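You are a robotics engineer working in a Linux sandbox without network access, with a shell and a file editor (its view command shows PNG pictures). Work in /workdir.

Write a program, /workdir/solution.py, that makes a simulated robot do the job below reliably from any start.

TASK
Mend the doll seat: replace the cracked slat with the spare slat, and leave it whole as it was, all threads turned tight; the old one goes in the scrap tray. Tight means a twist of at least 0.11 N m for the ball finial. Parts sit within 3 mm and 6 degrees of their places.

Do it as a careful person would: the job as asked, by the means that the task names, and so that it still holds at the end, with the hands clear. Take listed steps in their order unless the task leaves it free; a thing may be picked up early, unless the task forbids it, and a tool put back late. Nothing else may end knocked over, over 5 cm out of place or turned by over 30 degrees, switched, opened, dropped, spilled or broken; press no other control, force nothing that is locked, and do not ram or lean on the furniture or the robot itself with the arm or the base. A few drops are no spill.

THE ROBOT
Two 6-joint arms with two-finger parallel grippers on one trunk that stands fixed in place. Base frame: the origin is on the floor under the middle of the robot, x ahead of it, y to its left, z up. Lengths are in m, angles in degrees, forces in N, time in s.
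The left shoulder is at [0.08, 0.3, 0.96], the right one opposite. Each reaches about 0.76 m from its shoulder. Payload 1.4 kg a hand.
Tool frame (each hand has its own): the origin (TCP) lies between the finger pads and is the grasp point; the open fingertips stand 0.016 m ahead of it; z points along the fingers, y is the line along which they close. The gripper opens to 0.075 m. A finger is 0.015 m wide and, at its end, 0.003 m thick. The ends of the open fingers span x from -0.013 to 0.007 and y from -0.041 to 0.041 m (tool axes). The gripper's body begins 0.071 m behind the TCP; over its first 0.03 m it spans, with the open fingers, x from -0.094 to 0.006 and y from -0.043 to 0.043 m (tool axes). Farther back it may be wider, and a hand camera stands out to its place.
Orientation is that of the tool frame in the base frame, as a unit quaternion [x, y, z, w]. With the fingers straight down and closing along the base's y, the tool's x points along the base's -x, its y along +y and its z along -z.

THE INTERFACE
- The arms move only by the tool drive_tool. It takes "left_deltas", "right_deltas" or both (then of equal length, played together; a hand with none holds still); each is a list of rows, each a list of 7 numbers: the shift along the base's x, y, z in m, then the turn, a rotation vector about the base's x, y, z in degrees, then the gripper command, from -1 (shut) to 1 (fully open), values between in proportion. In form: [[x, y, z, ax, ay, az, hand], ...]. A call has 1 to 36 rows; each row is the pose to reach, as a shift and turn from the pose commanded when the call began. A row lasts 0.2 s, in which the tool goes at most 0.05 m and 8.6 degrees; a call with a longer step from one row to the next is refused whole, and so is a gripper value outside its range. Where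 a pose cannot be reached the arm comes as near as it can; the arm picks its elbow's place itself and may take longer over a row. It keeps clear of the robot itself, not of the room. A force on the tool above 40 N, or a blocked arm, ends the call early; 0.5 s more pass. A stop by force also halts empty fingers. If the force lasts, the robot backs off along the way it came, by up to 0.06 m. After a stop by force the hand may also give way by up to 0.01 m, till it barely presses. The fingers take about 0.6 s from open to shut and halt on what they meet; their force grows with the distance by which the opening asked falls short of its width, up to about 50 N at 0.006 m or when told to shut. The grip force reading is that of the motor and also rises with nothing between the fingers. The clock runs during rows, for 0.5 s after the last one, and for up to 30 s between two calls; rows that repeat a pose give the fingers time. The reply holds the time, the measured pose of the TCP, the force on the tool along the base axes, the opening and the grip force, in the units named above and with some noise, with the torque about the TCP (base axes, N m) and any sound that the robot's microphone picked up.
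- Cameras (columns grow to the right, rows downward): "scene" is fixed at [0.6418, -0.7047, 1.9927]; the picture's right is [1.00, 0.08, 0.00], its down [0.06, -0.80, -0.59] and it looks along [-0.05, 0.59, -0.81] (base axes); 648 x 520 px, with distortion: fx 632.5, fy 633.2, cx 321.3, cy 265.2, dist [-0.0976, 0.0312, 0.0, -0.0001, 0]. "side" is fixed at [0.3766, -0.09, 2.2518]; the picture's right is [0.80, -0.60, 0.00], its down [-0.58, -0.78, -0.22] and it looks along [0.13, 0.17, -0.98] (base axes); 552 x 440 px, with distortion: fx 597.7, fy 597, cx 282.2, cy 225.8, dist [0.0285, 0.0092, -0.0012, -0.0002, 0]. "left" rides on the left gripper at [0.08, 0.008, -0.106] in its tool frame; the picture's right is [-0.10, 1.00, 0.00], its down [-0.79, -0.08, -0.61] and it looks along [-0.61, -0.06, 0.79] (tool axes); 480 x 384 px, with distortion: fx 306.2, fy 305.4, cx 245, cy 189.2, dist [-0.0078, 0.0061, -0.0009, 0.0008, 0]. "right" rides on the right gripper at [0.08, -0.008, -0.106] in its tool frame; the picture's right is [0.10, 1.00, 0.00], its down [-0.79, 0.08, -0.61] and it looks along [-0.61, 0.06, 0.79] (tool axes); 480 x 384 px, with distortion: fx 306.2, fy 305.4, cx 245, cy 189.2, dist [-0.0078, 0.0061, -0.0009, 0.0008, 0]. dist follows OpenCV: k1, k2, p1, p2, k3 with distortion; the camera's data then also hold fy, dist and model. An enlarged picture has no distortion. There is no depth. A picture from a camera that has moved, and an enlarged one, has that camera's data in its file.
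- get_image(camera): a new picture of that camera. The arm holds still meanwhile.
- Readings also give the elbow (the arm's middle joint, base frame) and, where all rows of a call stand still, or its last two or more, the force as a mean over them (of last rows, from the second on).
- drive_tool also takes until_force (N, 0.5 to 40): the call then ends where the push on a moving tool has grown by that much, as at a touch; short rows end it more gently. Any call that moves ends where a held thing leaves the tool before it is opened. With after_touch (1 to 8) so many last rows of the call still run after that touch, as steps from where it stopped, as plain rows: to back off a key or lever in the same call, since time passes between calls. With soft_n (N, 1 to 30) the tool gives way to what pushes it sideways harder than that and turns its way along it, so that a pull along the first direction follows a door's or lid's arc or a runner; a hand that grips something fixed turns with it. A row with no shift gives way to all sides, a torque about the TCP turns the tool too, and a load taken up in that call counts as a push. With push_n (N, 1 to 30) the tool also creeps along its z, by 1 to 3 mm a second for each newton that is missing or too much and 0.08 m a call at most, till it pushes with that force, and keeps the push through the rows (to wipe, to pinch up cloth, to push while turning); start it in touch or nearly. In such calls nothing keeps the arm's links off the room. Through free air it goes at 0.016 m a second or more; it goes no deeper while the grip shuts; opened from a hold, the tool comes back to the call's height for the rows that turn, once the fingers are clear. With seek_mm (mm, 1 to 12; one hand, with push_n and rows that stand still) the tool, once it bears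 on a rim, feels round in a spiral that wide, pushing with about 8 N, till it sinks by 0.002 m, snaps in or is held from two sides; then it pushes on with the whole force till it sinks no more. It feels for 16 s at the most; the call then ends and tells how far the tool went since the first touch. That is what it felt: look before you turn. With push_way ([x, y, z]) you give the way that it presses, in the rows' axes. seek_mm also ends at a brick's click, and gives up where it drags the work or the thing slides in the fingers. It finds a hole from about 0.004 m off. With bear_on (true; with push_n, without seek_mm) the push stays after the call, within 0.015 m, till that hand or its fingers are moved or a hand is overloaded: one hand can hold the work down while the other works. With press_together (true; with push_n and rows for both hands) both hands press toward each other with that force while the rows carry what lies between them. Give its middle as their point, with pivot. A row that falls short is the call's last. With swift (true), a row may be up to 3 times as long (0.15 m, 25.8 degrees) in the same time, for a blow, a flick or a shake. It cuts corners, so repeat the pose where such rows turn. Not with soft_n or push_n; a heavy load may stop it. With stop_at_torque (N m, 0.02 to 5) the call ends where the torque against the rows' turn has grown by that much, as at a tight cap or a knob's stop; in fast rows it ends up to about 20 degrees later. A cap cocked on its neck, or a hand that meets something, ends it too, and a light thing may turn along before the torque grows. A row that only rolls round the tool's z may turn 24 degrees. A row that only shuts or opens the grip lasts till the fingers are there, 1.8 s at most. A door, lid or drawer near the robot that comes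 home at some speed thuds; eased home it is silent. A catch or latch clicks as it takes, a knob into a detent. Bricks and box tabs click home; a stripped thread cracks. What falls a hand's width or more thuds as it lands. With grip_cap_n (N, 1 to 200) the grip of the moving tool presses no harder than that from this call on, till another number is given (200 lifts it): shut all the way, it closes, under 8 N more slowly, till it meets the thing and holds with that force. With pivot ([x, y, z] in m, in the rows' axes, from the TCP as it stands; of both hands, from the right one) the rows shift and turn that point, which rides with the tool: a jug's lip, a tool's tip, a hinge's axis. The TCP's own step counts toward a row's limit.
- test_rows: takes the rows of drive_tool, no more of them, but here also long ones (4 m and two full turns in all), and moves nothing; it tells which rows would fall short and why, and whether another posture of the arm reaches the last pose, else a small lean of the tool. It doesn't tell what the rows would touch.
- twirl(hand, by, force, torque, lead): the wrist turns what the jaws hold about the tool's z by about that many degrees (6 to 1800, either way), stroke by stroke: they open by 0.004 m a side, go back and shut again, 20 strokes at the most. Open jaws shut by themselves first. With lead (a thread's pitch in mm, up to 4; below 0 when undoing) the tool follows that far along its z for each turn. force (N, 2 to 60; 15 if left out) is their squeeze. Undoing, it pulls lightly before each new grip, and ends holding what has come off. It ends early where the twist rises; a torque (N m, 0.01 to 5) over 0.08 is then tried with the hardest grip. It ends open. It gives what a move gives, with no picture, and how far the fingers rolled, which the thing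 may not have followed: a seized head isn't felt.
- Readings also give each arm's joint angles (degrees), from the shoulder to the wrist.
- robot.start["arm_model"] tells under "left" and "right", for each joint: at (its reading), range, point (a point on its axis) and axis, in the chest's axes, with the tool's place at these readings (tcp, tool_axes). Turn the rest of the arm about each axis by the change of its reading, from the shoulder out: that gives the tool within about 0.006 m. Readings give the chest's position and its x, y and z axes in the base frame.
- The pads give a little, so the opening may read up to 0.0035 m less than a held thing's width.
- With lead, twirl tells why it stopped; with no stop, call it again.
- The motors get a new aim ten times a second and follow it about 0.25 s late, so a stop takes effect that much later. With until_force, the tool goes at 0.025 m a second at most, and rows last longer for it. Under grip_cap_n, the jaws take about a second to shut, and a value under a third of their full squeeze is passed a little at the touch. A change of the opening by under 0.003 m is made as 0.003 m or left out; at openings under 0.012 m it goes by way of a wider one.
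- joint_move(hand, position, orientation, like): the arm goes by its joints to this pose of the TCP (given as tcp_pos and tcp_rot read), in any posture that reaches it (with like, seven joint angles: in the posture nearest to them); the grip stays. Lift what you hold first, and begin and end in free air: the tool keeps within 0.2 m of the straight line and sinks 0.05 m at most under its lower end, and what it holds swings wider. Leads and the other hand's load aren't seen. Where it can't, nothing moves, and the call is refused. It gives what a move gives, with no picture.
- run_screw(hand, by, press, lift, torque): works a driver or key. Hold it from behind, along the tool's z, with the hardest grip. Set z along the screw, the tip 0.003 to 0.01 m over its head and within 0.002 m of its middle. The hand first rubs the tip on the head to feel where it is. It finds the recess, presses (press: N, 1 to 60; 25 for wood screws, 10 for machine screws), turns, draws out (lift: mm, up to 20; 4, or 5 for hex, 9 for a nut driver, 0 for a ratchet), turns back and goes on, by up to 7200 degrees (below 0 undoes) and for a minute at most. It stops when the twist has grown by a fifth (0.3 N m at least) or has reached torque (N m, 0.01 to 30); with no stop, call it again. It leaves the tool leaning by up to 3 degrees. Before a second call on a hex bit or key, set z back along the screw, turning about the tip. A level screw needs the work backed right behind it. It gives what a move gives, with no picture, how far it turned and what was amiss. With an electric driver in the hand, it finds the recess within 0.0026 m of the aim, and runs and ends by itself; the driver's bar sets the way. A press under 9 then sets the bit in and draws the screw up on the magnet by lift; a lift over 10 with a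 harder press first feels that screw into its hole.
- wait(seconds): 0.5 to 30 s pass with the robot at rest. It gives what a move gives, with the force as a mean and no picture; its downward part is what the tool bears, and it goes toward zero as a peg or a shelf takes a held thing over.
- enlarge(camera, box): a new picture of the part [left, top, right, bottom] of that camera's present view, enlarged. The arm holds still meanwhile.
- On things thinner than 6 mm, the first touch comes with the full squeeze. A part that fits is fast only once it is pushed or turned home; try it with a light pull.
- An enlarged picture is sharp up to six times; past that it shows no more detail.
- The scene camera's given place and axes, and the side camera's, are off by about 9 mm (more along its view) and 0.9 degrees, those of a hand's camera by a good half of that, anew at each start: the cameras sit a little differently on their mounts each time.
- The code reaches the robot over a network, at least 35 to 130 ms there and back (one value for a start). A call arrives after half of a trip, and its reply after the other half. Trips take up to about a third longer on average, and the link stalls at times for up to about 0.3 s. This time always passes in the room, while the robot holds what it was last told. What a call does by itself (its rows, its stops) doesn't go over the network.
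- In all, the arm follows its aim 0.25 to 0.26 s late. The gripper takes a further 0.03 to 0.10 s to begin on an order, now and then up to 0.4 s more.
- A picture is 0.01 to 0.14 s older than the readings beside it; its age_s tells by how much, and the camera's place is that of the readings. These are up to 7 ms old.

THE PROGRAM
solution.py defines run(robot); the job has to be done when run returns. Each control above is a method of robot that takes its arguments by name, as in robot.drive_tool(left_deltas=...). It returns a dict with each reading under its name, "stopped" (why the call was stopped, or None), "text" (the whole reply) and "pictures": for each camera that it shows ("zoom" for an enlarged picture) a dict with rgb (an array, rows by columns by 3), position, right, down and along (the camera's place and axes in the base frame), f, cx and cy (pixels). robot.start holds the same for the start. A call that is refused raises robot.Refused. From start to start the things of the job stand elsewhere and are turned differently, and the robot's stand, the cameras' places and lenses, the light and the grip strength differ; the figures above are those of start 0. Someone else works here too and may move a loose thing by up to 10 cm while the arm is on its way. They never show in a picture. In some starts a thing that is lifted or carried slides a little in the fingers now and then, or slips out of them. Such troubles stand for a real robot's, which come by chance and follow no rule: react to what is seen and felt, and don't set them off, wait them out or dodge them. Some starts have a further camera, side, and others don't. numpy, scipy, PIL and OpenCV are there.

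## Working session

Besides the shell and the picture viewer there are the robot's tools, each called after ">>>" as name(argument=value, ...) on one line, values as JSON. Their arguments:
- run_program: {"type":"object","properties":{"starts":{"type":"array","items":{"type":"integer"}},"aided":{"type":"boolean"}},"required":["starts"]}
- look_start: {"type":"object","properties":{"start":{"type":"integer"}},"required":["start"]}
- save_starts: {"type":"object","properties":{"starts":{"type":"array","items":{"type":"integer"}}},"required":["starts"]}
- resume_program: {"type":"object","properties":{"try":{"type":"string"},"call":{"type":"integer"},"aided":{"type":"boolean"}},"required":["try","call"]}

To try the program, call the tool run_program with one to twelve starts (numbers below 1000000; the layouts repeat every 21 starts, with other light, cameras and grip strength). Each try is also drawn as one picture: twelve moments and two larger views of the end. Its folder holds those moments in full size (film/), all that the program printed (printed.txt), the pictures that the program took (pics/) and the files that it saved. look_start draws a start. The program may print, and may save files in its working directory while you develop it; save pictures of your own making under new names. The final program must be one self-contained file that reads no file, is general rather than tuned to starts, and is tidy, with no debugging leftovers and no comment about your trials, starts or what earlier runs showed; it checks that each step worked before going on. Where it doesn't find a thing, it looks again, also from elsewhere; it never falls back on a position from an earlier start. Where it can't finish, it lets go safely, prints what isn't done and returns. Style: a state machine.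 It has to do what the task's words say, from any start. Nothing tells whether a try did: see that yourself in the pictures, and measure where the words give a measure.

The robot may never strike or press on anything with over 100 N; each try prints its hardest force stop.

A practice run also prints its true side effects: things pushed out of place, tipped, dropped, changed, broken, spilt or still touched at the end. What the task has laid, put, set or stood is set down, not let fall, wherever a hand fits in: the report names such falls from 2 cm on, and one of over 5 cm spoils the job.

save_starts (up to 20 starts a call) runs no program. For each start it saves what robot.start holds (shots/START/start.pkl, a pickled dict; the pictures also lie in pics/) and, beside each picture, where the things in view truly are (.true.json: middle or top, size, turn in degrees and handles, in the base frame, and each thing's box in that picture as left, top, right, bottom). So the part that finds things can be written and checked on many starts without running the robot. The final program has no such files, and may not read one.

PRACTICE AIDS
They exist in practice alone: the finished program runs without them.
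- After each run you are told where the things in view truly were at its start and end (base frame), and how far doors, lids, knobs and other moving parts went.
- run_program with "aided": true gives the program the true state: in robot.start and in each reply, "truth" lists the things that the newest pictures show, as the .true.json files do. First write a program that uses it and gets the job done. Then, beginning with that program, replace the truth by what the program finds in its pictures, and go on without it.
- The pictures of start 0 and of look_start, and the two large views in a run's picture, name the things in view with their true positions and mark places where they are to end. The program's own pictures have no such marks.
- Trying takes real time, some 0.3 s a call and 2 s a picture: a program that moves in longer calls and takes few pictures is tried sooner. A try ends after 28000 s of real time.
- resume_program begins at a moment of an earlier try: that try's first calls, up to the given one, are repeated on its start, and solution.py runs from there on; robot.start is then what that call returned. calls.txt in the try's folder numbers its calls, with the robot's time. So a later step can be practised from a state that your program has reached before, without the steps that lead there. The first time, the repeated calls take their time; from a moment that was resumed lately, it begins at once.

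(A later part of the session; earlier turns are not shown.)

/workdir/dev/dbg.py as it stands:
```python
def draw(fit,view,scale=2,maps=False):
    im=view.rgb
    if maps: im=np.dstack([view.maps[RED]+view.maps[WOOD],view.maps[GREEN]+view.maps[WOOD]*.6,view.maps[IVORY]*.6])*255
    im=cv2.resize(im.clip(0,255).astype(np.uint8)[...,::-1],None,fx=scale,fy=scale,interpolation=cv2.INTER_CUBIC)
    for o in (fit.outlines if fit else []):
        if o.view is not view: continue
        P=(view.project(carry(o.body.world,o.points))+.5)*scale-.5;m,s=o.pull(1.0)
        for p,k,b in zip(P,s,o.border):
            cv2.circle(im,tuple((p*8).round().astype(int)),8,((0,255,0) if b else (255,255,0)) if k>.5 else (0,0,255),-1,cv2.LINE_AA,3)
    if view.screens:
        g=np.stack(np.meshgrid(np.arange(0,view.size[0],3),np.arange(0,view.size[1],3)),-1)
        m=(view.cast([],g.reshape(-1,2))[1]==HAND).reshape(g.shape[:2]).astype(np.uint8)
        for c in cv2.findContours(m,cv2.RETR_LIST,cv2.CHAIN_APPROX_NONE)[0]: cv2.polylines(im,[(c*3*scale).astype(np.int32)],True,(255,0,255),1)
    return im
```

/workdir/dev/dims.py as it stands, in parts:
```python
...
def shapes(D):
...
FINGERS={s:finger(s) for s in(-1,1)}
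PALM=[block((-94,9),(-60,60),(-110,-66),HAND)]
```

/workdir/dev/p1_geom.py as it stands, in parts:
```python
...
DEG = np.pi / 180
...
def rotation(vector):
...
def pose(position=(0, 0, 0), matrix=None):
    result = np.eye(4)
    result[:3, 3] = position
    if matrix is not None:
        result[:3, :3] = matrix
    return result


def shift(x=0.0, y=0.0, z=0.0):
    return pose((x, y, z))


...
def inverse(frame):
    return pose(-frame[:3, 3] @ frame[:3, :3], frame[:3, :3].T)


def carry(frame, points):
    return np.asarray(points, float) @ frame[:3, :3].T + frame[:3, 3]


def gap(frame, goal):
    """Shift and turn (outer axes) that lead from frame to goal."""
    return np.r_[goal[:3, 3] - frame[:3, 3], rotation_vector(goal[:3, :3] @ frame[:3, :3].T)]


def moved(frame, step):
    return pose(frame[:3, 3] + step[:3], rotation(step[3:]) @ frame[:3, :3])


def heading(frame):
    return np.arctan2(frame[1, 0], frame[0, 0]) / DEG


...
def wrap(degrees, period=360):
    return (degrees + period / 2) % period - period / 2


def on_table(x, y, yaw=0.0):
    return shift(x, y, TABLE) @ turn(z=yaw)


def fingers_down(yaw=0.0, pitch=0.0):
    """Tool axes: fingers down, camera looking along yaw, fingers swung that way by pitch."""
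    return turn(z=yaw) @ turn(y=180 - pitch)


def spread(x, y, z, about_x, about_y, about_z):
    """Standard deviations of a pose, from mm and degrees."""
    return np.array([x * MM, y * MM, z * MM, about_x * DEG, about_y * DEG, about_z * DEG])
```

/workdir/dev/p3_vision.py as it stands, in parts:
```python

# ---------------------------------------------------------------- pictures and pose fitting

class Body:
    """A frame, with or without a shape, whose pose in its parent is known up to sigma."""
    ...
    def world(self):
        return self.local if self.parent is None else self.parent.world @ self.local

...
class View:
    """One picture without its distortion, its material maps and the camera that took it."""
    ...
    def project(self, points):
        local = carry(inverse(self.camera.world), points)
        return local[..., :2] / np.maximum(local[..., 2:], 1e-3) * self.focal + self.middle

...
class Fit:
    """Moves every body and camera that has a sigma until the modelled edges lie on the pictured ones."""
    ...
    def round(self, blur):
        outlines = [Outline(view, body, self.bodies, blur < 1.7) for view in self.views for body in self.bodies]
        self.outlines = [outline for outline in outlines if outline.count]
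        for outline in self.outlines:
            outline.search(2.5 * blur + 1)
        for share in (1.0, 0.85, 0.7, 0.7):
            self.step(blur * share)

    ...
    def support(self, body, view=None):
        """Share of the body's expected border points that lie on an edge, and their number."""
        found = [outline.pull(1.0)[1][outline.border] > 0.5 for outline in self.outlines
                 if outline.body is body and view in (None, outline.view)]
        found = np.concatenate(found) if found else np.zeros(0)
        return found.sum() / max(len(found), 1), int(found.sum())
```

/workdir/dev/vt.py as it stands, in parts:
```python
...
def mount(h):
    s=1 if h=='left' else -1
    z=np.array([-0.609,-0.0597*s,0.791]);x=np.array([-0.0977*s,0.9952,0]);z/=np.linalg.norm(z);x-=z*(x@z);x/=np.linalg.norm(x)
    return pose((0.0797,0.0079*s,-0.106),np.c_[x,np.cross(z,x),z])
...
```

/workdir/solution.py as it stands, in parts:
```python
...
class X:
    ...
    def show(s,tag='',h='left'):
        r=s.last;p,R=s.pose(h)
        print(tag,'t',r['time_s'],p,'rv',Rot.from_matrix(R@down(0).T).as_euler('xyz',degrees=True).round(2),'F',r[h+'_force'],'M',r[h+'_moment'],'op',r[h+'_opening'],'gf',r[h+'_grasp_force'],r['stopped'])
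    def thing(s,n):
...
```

```bash
cd /workdir/dev; cat > p4_arm.py <<'E'


# ---------------------------------------------------------------- the arms

JOINTS = [0, 1, 3, 4, 5, 6]
FULL_OPENING = 0.075
FINGERTIP = np.array([0.0062, 0.0015, 0.0155])


class Trouble(Exception):
    """A step did not work out."""


class Chain:
    """An arm's kinematics, from the model that the robot gives."""

    def __init__(self, start, side):
        model, chest = start["arm_model"][side], np.array(start["chest position"])
        self.zero = np.radians(model["at"])[JOINTS]
        self.limits = np.radians(model["range"])[JOINTS]
        self.points = np.array(model["point"])[JOINTS] + chest
        axes = np.array(model["axis"])[JOINTS]
        self.axes = axes / np.linalg.norm(axes, axis=1, keepdims=True)
        self.tip = pose(np.array(model["tcp"]) + chest,
                        Rotation.from_matrix(np.array(model["tool_axes"]).T).as_matrix())

    def forward(self, angles):
        """The tool's pose and its Jacobian."""
        frame, axes, points = np.eye(4), [], []
        for axis, point, angle in zip(self.axes, self.points, angles - self.zero):
            axes.append(frame[:3, :3] @ axis)
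            points.append(carry(frame, point))
            spin = rotation(axis * angle)
            frame = frame @ pose(point - spin @ point, spin)
        frame = frame @ self.tip
        return frame, np.vstack([np.cross(axes, frame[:3, 3] - np.array(points)).T, np.transpose(axes)])

    def solve(self, goal, seed=None):
        """Joint angles for a tool pose, or None."""
        if seed is None:
            seed = self.zero.copy()
            out = goal[:3, 3] - self.points[0]
            swing = np.arctan2(out[1], out[0])
            seed[0] = swing * self.axes[0, 2]
            seed[5] = wrap(heading(goal) + 180 - swing / DEG) * DEG * np.sign(self.axes[5, 2])
        angles = seed.copy()
        for _ in range(30):
            frame, jacobian = self.forward(angles)
            miss = gap(frame, goal)
            if np.linalg.norm(miss) < 1e-6:
                return angles
            step = np.linalg.solve(jacobian.T @ jacobian + 1e-6 * np.eye(6), jacobian.T @ miss)
            angles = angles + step * min(1, 0.4 / np.abs(step).max())
        return None

    def room(self, angles):
        """Degrees left to the nearest joint limit."""
        if angles is None:
            return -90.0
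        return np.minimum(angles - self.limits[:, 0], self.limits[:, 1] - angles).min() / DEG


class Link:
    """The robot and its latest readings."""

    def __init__(self, robot):
        self.robot, self.readings = robot, robot.start

    def call(self, name, **arguments):
        reply = getattr(self.robot, name)(**arguments)
        if "left_tcp_pos" in reply:
            self.readings = reply
        return reply

    def picture(self, camera, box=None):
        if box is None:
            return self.robot.get_image(camera=camera)["pictures"][camera]
        return self.robot.enlarge(camera=camera, box=[int(round(v)) for v in box])["pictures"]["zoom"]


class Arm:
    """Moves one hand by its true pose: allows for the joints' friction and for what its camera saw of their error."""

    def __init__(self, link, side):
        self.link, self.side = link, side
        self.chain = Chain(link.robot.start, side)
        self.error = np.zeros(6)
        self.lag = np.array([[0.5, 1.15, 0.85, 1.15, 1.0, 0.85], [-0.5, -1.7, -1.2, -1.1, -1.0, -0.85]]) * DEG
        self.aim = self.motors()
        self.grip = 1.0
        picture = link.robot.start["pictures"][side]
        self.mount = inverse(self.chain.forward(self.aim)[0]) @ camera_pose(picture)
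        self.neutral = None

    def reading(self, name):
        return self.link.readings[f"{self.side}_{name}"]

    @property
    def opening(self):
        return self.reading("opening")

    def motors(self):
        """The motors' angles, refined by the finer reading of the tool's pose."""
        angles = np.radians(self.reading("joint angles"))[JOINTS]
        frame, jacobian = self.chain.forward(angles)
        read = pose(self.reading("tcp_pos"), Rotation.from_quat(self.reading("tcp_rot")).as_matrix())
        trust = np.repeat([1 / 1e-4, 1 / 6e-4], 3)
        system = np.vstack([jacobian * trust[:, None], np.eye(6) / 5e-4])
        return angles + np.linalg.lstsq(system, np.r_[gap(frame, read) * trust, np.zeros(6)], rcond=None)[0]

    @property
    def tool(self):
        return self.chain.forward(self.motors() + self.error)[0]

    def believe(self, tool):
        """Take this as the tool's true pose now."""
        motors = self.motors()
        angles = self.chain.solve(tool, motors + self.error)
        if angles is not None:
            self.error = angles - motors

    def angles_for(self, tool, seed=None):
        angles = self.chain.solve(tool, None if seed is None else seed + self.error)
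        return None if angles is None else angles - self.error

    def room(self, tool):
        return self.chain.room(self.angles_for(tool))

    def send(self, aims, **options):
        """Play a list of motor aims, split into rows and calls that the robot accepts."""
        aims = [np.clip(aim, self.chain.limits[:, 0] + 0.2 * DEG, self.chain.limits[:, 1] - 0.2 * DEG) for aim in aims]
        rows, last = [], self.aim
        for aim in aims:
            step = gap(self.chain.forward(last)[0], self.chain.forward(aim)[0])
            count = int(max(np.linalg.norm(step[:3]) / 0.04, np.linalg.norm(step[3:]) / (7.8 * DEG))) + 1
            rows += [last + (aim - last) * (i + 1) / count for i in range(count)]
            last = aim
        while rows:
            batch, rows = rows[:36], rows[36:]
            begin = self.chain.forward(self.aim)[0]
            steps = [gap(begin, self.chain.forward(aim)[0]) for aim in batch]
            deltas = [[*map(float, step[:3]), *map(float, step[3:] / DEG), float(self.grip)] for step in steps]
            reply = self.link.call("drive_tool", **{f"{self.side}_deltas": deltas}, **options)
            self.aim = batch[-1]
            if reply["stopped"]:
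                self.aim = self.motors()
                return reply["stopped"]
        return None

    def follow(self, path, rest=1, learn=True, **options):
        """Take the motors through these angles, each aimed ahead by its friction."""
        last, ahead = self.motors(), self.aim - self.motors()
        way, run, aims = np.zeros(6), np.zeros(6), []
        mark = last.copy()
        for index, angles in enumerate(path):
            coming = path[min(index + 2, len(path) - 1)] - mark
            now = np.where(np.abs(coming) > 0.12 * DEG, np.sign(coming), way)
            run = np.where(now == way, run, 0) + np.abs(angles - last)
            way = now
            mark = np.where(way * (angles - mark) > 0, angles, mark)
            ahead = np.where(way > 0, self.lag[0], np.where(way < 0, self.lag[1], ahead))
            if not aims and np.abs(last + ahead - self.aim).max() > 0.5 * DEG:
                aims.append(0.2 * self.aim + 0.8 * (last + ahead))
            aims.append(np.where(way == 0, self.aim, angles + ahead))
            last = angles
        stopped = self.send(aims + aims[-1:] * rest, **options)
        if learn and not stopped:
            seen = self.aim - self.motors()
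            for row, sign in enumerate((1, -1)):
                usable = (way == sign) & (run > 0.6 * DEG) & (np.abs(seen - self.lag[row]) < 1.5 * DEG)
                self.lag[row, usable] += 0.35 * (seen - self.lag[row])[usable]
        return stopped

    def plan(self, goals, speed, turn_speed=35.0):
        """Motor angles, one set for each row, along straight lines through these tool poses."""
        angles, frame, path = self.motors(), self.tool, []
        for goal in goals:
            step = gap(frame, goal)
            seconds = max(np.linalg.norm(step[:3]) / speed, np.linalg.norm(step[3:]) / DEG / turn_speed)
            count = max(1, int(np.ceil(seconds / 0.2)))
            parts = list(np.arange(1, count + 1) / count)
            if count > 2 and goal is goals[-1]:
                parts.insert(-1, 1 - 0.3 / count)
            for part in parts:
                angles = self.angles_for(moved(frame, step * part), angles)
                if self.chain.room(angles) < -1.0:
                    raise Trouble(f"the {self.side} arm cannot reach {moved(frame, step * part)[:3, 3].round(3)}")
                path.append(angles)
            frame = goal
        return path

    def move(self, *goals, speed=0.1, **options):
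        stopped = self.follow(self.plan(goals, speed), **options)
        if stopped:
            raise Trouble(f"the {self.side} arm was stopped: {stopped}")

    def set_opening(self, width, **options):
        self.grip = float(np.clip(2 * width / FULL_OPENING - 1, -1, 1))
        self.send([self.aim] * 2, **options)

    def close(self, force):
        self.grip = -1.0
        self.send([self.aim] * 3, grip_cap_n=float(force))
        return self.opening

    def view(self, box=None, tool=None):
        """A picture from the hand's camera, hung on a body that stands for the tool."""
        picture = self.link.picture(self.side, box)
        if tool is None:
            tool = Body(self.tool, sigma=spread(4, 4, 4, 2, 2, 2))
        screens = [Body(shift(y=s * self.opening / 2), FINGERS[s], tool) for s in (-1, 1)]
        screens.append(Body(np.eye(4), PALM, tool))
        return View(picture, Body(self.mount, parent=tool), None if box is None else self.neutral, screens)

    def calibrate(self):
        """Find where the camera sits on the hand from the two open fingertips; tells whether both were clear."""
        view = self.view()
        tool, rays = view.camera.parent.world, []
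        half = self.opening / 2 + FINGERTIP[1]
        for side in (-1, 1):
            tip = find_tip(view, view.project(carry(tool, [FINGERTIP[0], side * half, FINGERTIP[2]])))
            if tip is None:
                return False
            rays.append(view.rays(tip)[0] @ tool[:3, :3])
        reach = np.linalg.lstsq(np.c_[-rays[0], rays[1]], [0, 2 * half, 0], rcond=None)[0]
        place = FINGERTIP * [1, 0, 1] - (reach[0] * rays[0] + reach[1] * rays[1]) / 2
        if np.linalg.norm(place - self.mount[:3, 3]) > 0.02:
            return False
        self.mount[:3, 3], self.neutral = place, view.neutral
        return True


def camera_pose(picture):
    axes = np.c_[picture["right"], picture["down"], picture["along"]]
    return pose(picture["position"], Rotation.from_matrix(axes).as_matrix())


def find_tip(view, near, reach=36):
    """The top of the dark finger that enters a window of the picture from below."""
    u, v = np.round(near).astype(int) - reach
    window = cv2.resize(view.rgb[v:v + 2 * reach, u:u + 2 * reach].max(2), None, fx=4, fy=4,
                        interpolation=cv2.INTER_CUBIC)
    dark, bright = np.percentile(window[-20:], 8), np.median(window[:60])
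    labels = cv2.connectedComponents((window < (dark + bright) / 2).astype(np.uint8))[1]
    counts = np.bincount(labels[-1])[1:]
    if bright < 1.5 * dark or not counts.any():
        return None
    rows, columns = np.nonzero(labels == counts.argmax() + 1)
    top = rows.min()
    if top < 8:
        return None
    return np.array([(columns[rows < top + 5].mean() + 0.5) / 4 - 0.5 + u, top / 4 - 0.5 + v])
E
cat > xdev.py <<'E'
import pickle
np.set_printoptions(precision=2,suppress=True,linewidth=200)
def rep(tag,a):
    T=a.tool;r=a.link.readings
    print(tag,'t',r['time_s'],a.side,(T[:3,3]*1e3).round(1),'F',a.reading('force'),'M',a.reading('moment'),'op',a.opening,a.reading('grasp_force'))
def mmdeg(e): return np.r_[e[:3]*1e3,e[3:]/DEG].round(2)
def truth(link,*names,cam='scene'):
    r=link.robot.get_image(camera=cam)
    for t in r['truth']:
        if t['name'] in names: print('      truth',t['name'],t['centre'],t['yaw'],t['tilt'])
def keep(name,arm,box=None):
    p=arm.link.picture(arm.side,box)
    pickle.dump(dict(pic=dict(p),tool=arm.tool,mount=arm.mount,opening=arm.opening,neutral=arm.neutral,read={k:v for k,v in arm.link.readings.items() if k not in('pictures','text')}),open(name+'.pkl','wb'))
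    cv2.imwrite(name+'.png',p['rgb'][...,::-1])
def szoom(link,name,P,half=54,cam='scene'):
    p=link.robot.get_image(camera=cam)['pictures'][cam] if 'scene' not in link.robot.start['pictures'] else link.robot.start['pictures'][cam]
    L=carry(inverse(camera_pose(p)),P);u,v=L[:2]/L[2]*p['f']+[p['cx'],p['cy']];h,w=p['rgb'].shape[:2];hv=half*h/w
    u=np.clip(u,half,w-half);v=np.clip(v,hv,h-hv);z=link.picture(cam,[u-half,v-hv,u+half,v+hv])
    pickle.dump(dict(pic=dict(z)),open(name+'.pkl','wb'));cv2.imwrite(name+'.png',z['rgb'][...,::-1])
E
cat > e6.py <<'E'
def run(robot):
    link=Link(robot);L=Arm(link,'left');R=Arm(link,'right');S=shapes(D)
    t=[t for t in robot.start['truth'] if t['name']=='top rail'][0]
    ch=Body(on_table(*t['centre'][:2],t['yaw']),S['frame'])
    sl=[Body(shift(z=0.064+0.034*i),S['slat'],ch) for i in range(3)];rail=Body(shift(z=0.166),S['rail'],ch)
    fin=[Body(shift(s*0.072,0,0.180),S['fin'],ch) for s in(-1,1)]
    B=[ch,*sl,rail,*fin]
    def look(a,name=None,blur=8):
        ch.place(ch.world,None,spread(10,10,.1,.1,.1,5));v=a.view();f=Fit([v],B,blur);a.believe(v.camera.parent.world)
        print('look',a.side,'err',(a.error/DEG).round(2),'chair',(ch.world[:2,3]*1e3).round(1),round(heading(ch.world),1),f.support(ch))
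        if name: cv2.imwrite(name+'.png',draw(f,v,1.3))
    L.move(shift(0.33,0.3,0.97)@fingers_down(0),shift(0.38,0.45,0.85)@fingers_down(30));print(L.calibrate(),L.mount[:3,3]*1e3)
    L.move(shift(0.33,0.3,0.97)@fingers_down(0))
    C=ch.world;az=lambda P,y0:np.degrees(np.arctan2(P[1]-y0,P[0]-.06))
    P=carry(C,[0,-.075,.064]);T=shift(*P)@fingers_down(az(P,-.3),35)
    R.move(shift(0.4,-.25,.9)@fingers_down(10,20),shift(*(P+[0.1,-.1,.06]))@fingers_down(az(P,-.3),10));print(R.calibrate(),R.mount[:3,3]*1e3)
    R.move(shift(z=.07)@T@shift(z=-.04));look(R,'r0',14);R.close(20)
    P=carry(ch.world,[0,-.085,.064]);T=shift(*P)@fingers_down(az(P,-.3),35)@shift(-.005,0,-.016)
    R.move(shift(z=.01)@T);rep('above',R);R.move(shift(z=-.015)@T,speed=.02,learn=False);rep('press',R)
    link.call('wait',seconds=1);rep('press',R)
    ball=lambda:carry(fin[0].world,[0,0,.019]);a0=az(ball(),.3)
    G=lambda yaw,dz=0:shift(*(ball()+[0,0,dz]))@fingers_down(a0+yaw)@shift(0.001,0,-.008)
    L.set_opening(.04);L.move(G(-80,.04));look(L,'l0',14)
    for k in range(9):
        L.move(G(-80,0),speed=.05);look(L,f'm{k}',5);print(' centre',mmdeg(gap(L.tool,G(-80))))
        L.close(30);rep('grip',L)
        for y in(-60,0,80):
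            L.move(G(y,.0005),learn=False);rep(f'  {y}',L)
        truth(link,'ball finial','doll seat frame')
        T=L.tool;L.move(shift(z=.006)@T,speed=.02,learn=False);rep('pull',L)
        v=L.view();fin[0].place(fin[0].local,ch,spread(1,1,5,3,3,.1));f=Fit([v],B,5);print('fin',fin[0].local[:3,3]*1e3);cv2.imwrite(f'n{k}.png',draw(f,v,1.3))
        truth(link,'ball finial','doll seat frame');szoom(link,f'z{k}',ball())
        if fin[0].local[2,3]>.1885: break
        L.move(T,speed=.02,learn=False);L.set_opening(.034)
        L.move(G(0),G(-80))
E
cat > mk.sh <<'E'
#!/bin/bash
cd /workdir/dev; cat p1_geom.py p2_shapes.py dims.py p3_vision.py p4_arm.py dbg.py xdev.py "$@" > ../solution.py
E
chmod +x mk.sh; ./mk.sh e6.py
```

```text
(no output)
```

>>> run_program(starts=[8], aided=true)

```text
start 8: the program crashed; ended at 53 s after 33 calls; force stops 0; side effects: dc chair is still touched; picture: runs/010_start8/film.png
truly, at the start (base frame, m): doll seat frame middle [0.371, 0.044, 0.815], turned -8.0 degrees; spare slat middle [0.217, 0.318, 0.746], turned -47.0 degrees; back slat middle [0.379, 0.103, 0.835], turned -8.0 degrees; back slat middle [0.379, 0.103, 0.869], turned -8.0 degrees; top rail middle [0.379, 0.103, 0.903], turned -8.0 degrees; ball finial middle [0.308, 0.113, 0.916], turned -8.0 degrees; ball finial middle [0.451, 0.092, 0.916], turned -8.0 degrees; cracked slat middle [0.379, 0.103, 0.801], turned -8.0 degrees; scrap top [0.601, -0.12, 0.724], turned -50.0 degrees; slat stand middle [0.239, 0.339, 0.73], turned -47.0 degrees; scrap tray middle [0.601, -0.12, 0.737], turned -50.0 degrees
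truly, at the end (base frame, m): doll seat frame middle [0.362, 0.054, 0.815], turned -7.0 degrees; spare slat middle [0.217, 0.318, 0.746], turned -47.0 degrees; back slat middle [0.37, 0.113, 0.835], turned -7.0 degrees; back slat middle [0.37, 0.113, 0.869], turned -7.0 degrees; top rail middle [0.37, 0.113, 0.903], turned -7.0 degrees; ball finial middle [0.298, 0.122, 0.916], turned -22.0 degrees; ball finial middle [0.441, 0.104, 0.916], turned -7.0 degrees; cracked slat middle [0.37, 0.113, 0.801], turned -7.0 degrees; scrap top [0.601, -0.12, 0.724], turned -50.0 degrees; scrap tray middle [0.601, -0.12, 0.737], turned -50.0 degrees; slat stand middle [0.239, 0.339, 0.73], turned -47.0 degrees; doll seat leaflet middle [0.822, 0.017, 0.853], turned -55.0 degrees
 1.4, 3.1] M [-0.05, 0.19, 0.02] op 0.0002 0.1
press t 25.5 right [370.8  27.2 799.3] F [-0.5, -1.4, 9.3] M [-0.21, -0.01, 0.01] op 0.0002 0.0
press t 27.1 right [371.6  28.1 799.3] F [-0.1, -2.2, 9.0] M [-0.15, 0.06, 0.0] op 0.0002 0.1
look left err [ 0.28 -1.03  0.7  -0.79  0.42 -0.09] chair [380.  107.8] -6.9 (np.float64(0.5666666666666667), 51)
look left err [ 0.38 -1.07  0.68 -0.76  0.55 -0.08] chair [380.3 108.7] -6.7 (np.float64(0.5040650406504065), 62)
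 centre [ 0.3   1.11 -0.35 -0.08 -0.02  0.32]
grip t 37.8 left [308.9 116.8 925.5] F [-1.6, -0.3, 4.5] M [0.01, -0.02, 0.03] op 0.0227 27.2
  -60 t 39.0 left [308.5 117.2 925.9] F [-7.3, 5.6, -3.4] M [0.0, -0.1, -0.17] op 0.0227 27.3
  0 t 40.7 left [309.  117.2 926. ] F [-5.5, 6.1, -2.6] M [0.0, 0.04, -0.18] op 0.0227 28.0
  80 t 42.9 left [310.1 119.8 924.3] F [4.5, -4.2, 3.2] M [-0.22, -0.1, 0.35] op 0.0227 27.9
      truth doll seat frame [0.372, 0.046, 0.815] -9.0 0
      truth ball finial [0.31, 0.116, 0.916] -23.0 0
      truth ball finial [0.452, 0.093, 0.916] -9.0 0
pull t 44.5 left [297.6 125.7 924.6] F [10.4, -6.2, -5.7] M [-0.05, -0.17, 0.21] op 0.0229 28.7
fin [-71.97  -0.1  179.73]
      truth doll seat frame [0.363, 0.053, 0.815] -8.0 0
      truth ball finial [0.3, 0.122, 0.916] -22.0 0
      truth ball finial [0.442, 0.102, 0.916] -8.0 0
look left err [ 3.21 -4.66  4.82 -5.3   4.73  1.5 ] chair [384. 113.] -7.6 (np.float64(0.6666666666666666), 36)
 centre [ 40.25  -5.57 -11.65  -2.89   3.09  48.79]
grip t 51.5 left [273.  127.7 938.6] F [4.5, -2.9, 1.5] M [-0.01, -0.15, 0.0] op 0.0 40.7
  -60 t 52.4 left [272.2 126.8 938.6] F [3.8, -3.3, 0.7] M [-0.05, -0.12, 0.01] op 0.0 40.1
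  0 t 53.3 left [270.8 125.8 938.2] F [6.8, -5.4, 1.4] M [-0.02, -0.11, -0.01] op 0.0 40.3
Traceback (most recent call last):
  File "solution.py", line 738, in run
    L.move(G(y,.0005),learn=False);rep(f'  {y}',L)
    ~~~~~~^^^^^^^^^^^^^^^^^^^^^^^^
  File "solution.py", line 618, in move
    stopped = self.follow(self.plan(goals, speed), **options)
                          ~~~~~~~~~^^^^^^^^^^^^^^
  File "solution.py", line 612, in plan
    raise Trouble(f"the {self.side} arm cannot reach {moved(frame, step * part)[:3, 3].round(3)}")
<run_path>.Trouble: the left arm cannot reach [0.27 0.13 0.94]
```

```bash
cd /workdir; ls dev; cat dev/mk.sh; cat dev/p1_geom.py dev/p2_shapes.py dev/dims.py
```

```text
dbg.py
dims.py
e1.py
e2.py
e3.py
e4.py
e5.py
e6.py
kin.py
mk.sh
mont.py
p1_geom.py
p2_shapes.py
p3_vision.py
p4_arm.py
reach.py
t1.py
tips.py
vt.py
xarm.py
xdev.py
xlib.py
#!/bin/bash
cd /workdir/dev; cat p1_geom.py p2_shapes.py dims.py p3_vision.py p4_arm.py dbg.py xdev.py "$@" > ../solution.py
import cv2
import numpy as np
from scipy.spatial import ConvexHull
from scipy.spatial.transform import Rotation

MM = 1e-3
DEG = np.pi / 180
TABLE = 0.72


# ---------------------------------------------------------------- poses (4 x 4 matrices)

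def rotation(vector):
    angle = np.linalg.norm(vector)
    if angle < 1e-12:
        return np.eye(3)
    x, y, z = np.asarray(vector) / angle
    k = np.array([[0, -z, y], [z, 0, -x], [-y, x, 0]])
    return np.eye(3) + np.sin(angle) * k + (1 - np.cos(angle)) * k @ k


def rotation_vector(matrix):
    return Rotation.from_matrix(matrix).as_rotvec()


def pose(position=(0, 0, 0), matrix=None):
    result = np.eye(4)
    result[:3, 3] = position
    if matrix is not None:
        result[:3, :3] = matrix
    return result


def shift(x=0.0, y=0.0, z=0.0):
    return pose((x, y, z))


def turn(x=0.0, y=0.0, z=0.0):
    """A pure turn by this rotation vector, in degrees."""
    return pose(matrix=rotation(np.array([x, y, z]) * DEG))


def inverse(frame):
    return pose(-frame[:3, 3] @ frame[:3, :3], frame[:3, :3].T)


def carry(frame, points):
    return np.asarray(points, float) @ frame[:3, :3].T + frame[:3, 3]


def gap(frame, goal):
    """Shift and turn (outer axes) that lead from frame to goal."""
    return np.r_[goal[:3, 3] - frame[:3, 3], rotation_vector(goal[:3, :3] @ frame[:3, :3].T)]


def moved(frame, step):
    return pose(frame[:3, 3] + step[:3], rotation(step[3:]) @ frame[:3, :3])


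def heading(frame):
    return np.arctan2(frame[1, 0], frame[0, 0]) / DEG


def tilt(frame):
    return np.arccos(np.clip(frame[2, 2], -1, 1)) / DEG


def wrap(degrees, period=360):
    return (degrees + period / 2) % period - period / 2


def on_table(x, y, yaw=0.0):
    return shift(x, y, TABLE) @ turn(z=yaw)


def fingers_down(yaw=0.0, pitch=0.0):
    """Tool axes: fingers down, camera looking along yaw, fingers swung that way by pitch."""
    return turn(z=yaw) @ turn(y=180 - pitch)


def spread(x, y, z, about_x, about_y, about_z):
    """Standard deviations of a pose, from mm and degrees."""
    return np.array([x * MM, y * MM, z * MM, about_x * DEG, about_y * DEG, about_z * DEG])


# ---------------------------------------------------------------- shapes (sizes in mm)

UNKNOWN, GREEN, WOOD, IVORY, STEEL, RED, HAND = range(7)


class Solid:
    """A convex piece of one material."""

    def __init__(self, points, material):
        self.material = material
        points = np.asarray(points, float) * MM
        hull = ConvexHull(points)
        self.points = points[hull.vertices]
        first = np.unique(hull.equations.round(6), axis=0, return_index=True)[1]
        self.planes = hull.equations[first]
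        self.centre = (points.min(0) + points.max(0)) / 2
        self.radius = np.linalg.norm(points - self.centre, axis=1).max()
        normal = hull.equations[:, :3]
        edges = []
        for face, others in enumerate(hull.neighbors):
            for corner, other in enumerate(others):
                if other > face and normal[face] @ normal[other] < 0.99999:
                    ends = np.delete(hull.simplices[face], corner)
                    edges.append([points[ends[0]], points[ends[1]], normal[face], normal[other]])
        self.edges = np.array(edges)

    def hit(self, origin, rays):
        """Distance along each unit ray (inf where it misses) and the normal there."""
        reach = np.full(len(rays), np.inf)
        normals = np.zeros((len(rays), 3))
        to_centre = self.centre - origin
        near = np.nonzero(to_centre @ to_centre - (rays @ to_centre) ** 2 < self.radius ** 2)[0]
        if len(near):
            slope = rays[near] @ self.planes[:, :3].T
            slope[np.abs(slope) < 1e-12] = 1e-12
            cross = -(self.planes[:, :3] @ origin + self.planes[:, 3]) / slope
            entries = np.where(slope < 0, cross, -np.inf)
            entry = entries.max(1)
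            inside = (entry > 0) & (entry < np.where(slope > 0, cross, np.inf).min(1))
            reach[near[inside]] = entry[inside]
            normals[near[inside]] = self.planes[entries.argmax(1)[inside], :3]
        return reach, normals


def block(xs, ys, zs, material, bevel=0.0):
    """A box; bevel is cut off all its edges."""
    points = []
    for full in range(3):
        ranges = [sorted(ends) for ends in (xs, ys, zs)]
        ranges = [(a, b) if i == full else (a + bevel, b - bevel) for i, (a, b) in enumerate(ranges)]
        points += [(x, y, z) for x in ranges[0] for y in ranges[1] for z in ranges[2]]
    return Solid(np.unique(points, axis=0), material)


def plate(outline, half_thickness, material):
    """A convex outline in x and z, drawn out along y."""
    return Solid([(x, y, z) for x, z in outline for y in (-half_thickness, half_thickness)], material)


def turned(profile, material, x=0.0, y=0.0, sides=24):
    """A convex profile of (radius, z) spun about the upright through x, y."""
    angles = np.arange(sides) * 2 * np.pi / sides
    grow = 2 / (1 + np.cos(np.pi / sides))
    return Solid([(x + grow * r * np.cos(a), y + grow * r * np.sin(a), z) for r, z in profile for a in angles],
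                 material)

#DIMS
D=dict(sx=82,sy0=-131,sy1=13,sz0=52,sz1=64,sb=1.0,px0=64,px1=80,py=10,pz=166,pb=0.5,lx=60,ly=4.7,stud=2.5,
 rx=84,ry=11,rz=14,rc=3,cx=40,cy=4,cz=33,
 tx=65.5,tx0=58,ty=4,tz=34,a0=26,a1=31,b0=4,b1=8,sy=4,
 br=12,bz=19,cr=8,cz1=3,nr=6,
 stx=110,sty=140,stz=9,rlx=70,rl0=5,rl1=13,rlz=21,pitch=60)
def shapes(D):
    g=type('o',(),D)
    frame=[block((-g.sx,g.sx),(g.sy0,g.sy1),(g.sz0,g.sz1),WOOD,g.sb)]
    for s in(-1,1):
        frame+=[block((s*g.px0,s*g.px1),(-g.py,g.py),(g.sz1-2,g.pz),GREEN,g.pb),block((s*g.px0,s*g.px1),(-g.py,g.py),(0,g.sz0+2),GREEN,g.pb),
          turned([(g.stud,g.pz-1),(g.stud,189)],STEEL,s*72,0,12)]
        frame+=[block((s*g.lx,s*g.px0),(t*g.ly,t*g.py),(g.sz1-2,g.pz),GREEN) for t in(-1,1)]
    rail=[Solid([(s*x,t*y,z) for s in(-1,1) for t in(-1,1) for x,y in((g.rx,g.ry-g.rc),(g.rx-g.rc,g.ry)) for z in(0,g.rz)],GREEN),
      plate([(x*g.cx,g.rz+(g.cz-g.rz)*(1-x*x)) for x in np.linspace(-1,1,13)],g.cy,GREEN)]
    slat=[block((s*g.tx0,s*g.tx),(-g.ty,g.ty),(0,g.tz),GREEN) for s in(-1,1)]
    xs=np.linspace(-1,1,7)
        slat.append(plate([(x*g.tx0,lo+(hi-lo)*(1-x*x)) for x in(a,b) for lo,hi in((g.a0,g.a1),(g.b0,g.b1))],g.sy,GREEN))
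    fin=[turned([(g.br*1.004*np.sin(a),g.bz-g.br*1.004*np.cos(a)) for a in np.linspace(.3,np.pi-.1,12)],IVORY),
      turned([(g.cr,0),(g.cr,g.cz1),(g.nr,g.cz1+2)],IVORY),turned([(g.nr,g.cz1),(g.nr,10)],IVORY)]
    stand=[block((-g.stx,g.stx),(-g.sty,g.sty),(0,g.stz),WOOD)]
    for k in(-1.5,-.5,.5,1.5):
        stand+=[block((-g.rlx,g.rlx),(k*g.pitch+s*g.rl0,k*g.pitch+s*g.rl1),(g.stz-1,g.rlz),WOOD) for s in(-1,1)]
    return dict(frame=frame,rail=rail,slat=slat,fin=fin,stand=stand)
def finger(s):
    lv=lambda z,x0,x1,t:[(x,s*y,z) for x in(x0,x1) for y in(-0.3,t)]
    return [Solid(lv(16.5,-6,7,3.5)+lv(-8,-19,7,8),HAND),Solid(lv(-8,-19,7,8)+lv(-72,-62,8,25),HAND)]
FINGERS={s:finger(s) for s in(-1,1)}
PALM=[block((-94,9),(-60,60),(-110,-66),HAND)]
```

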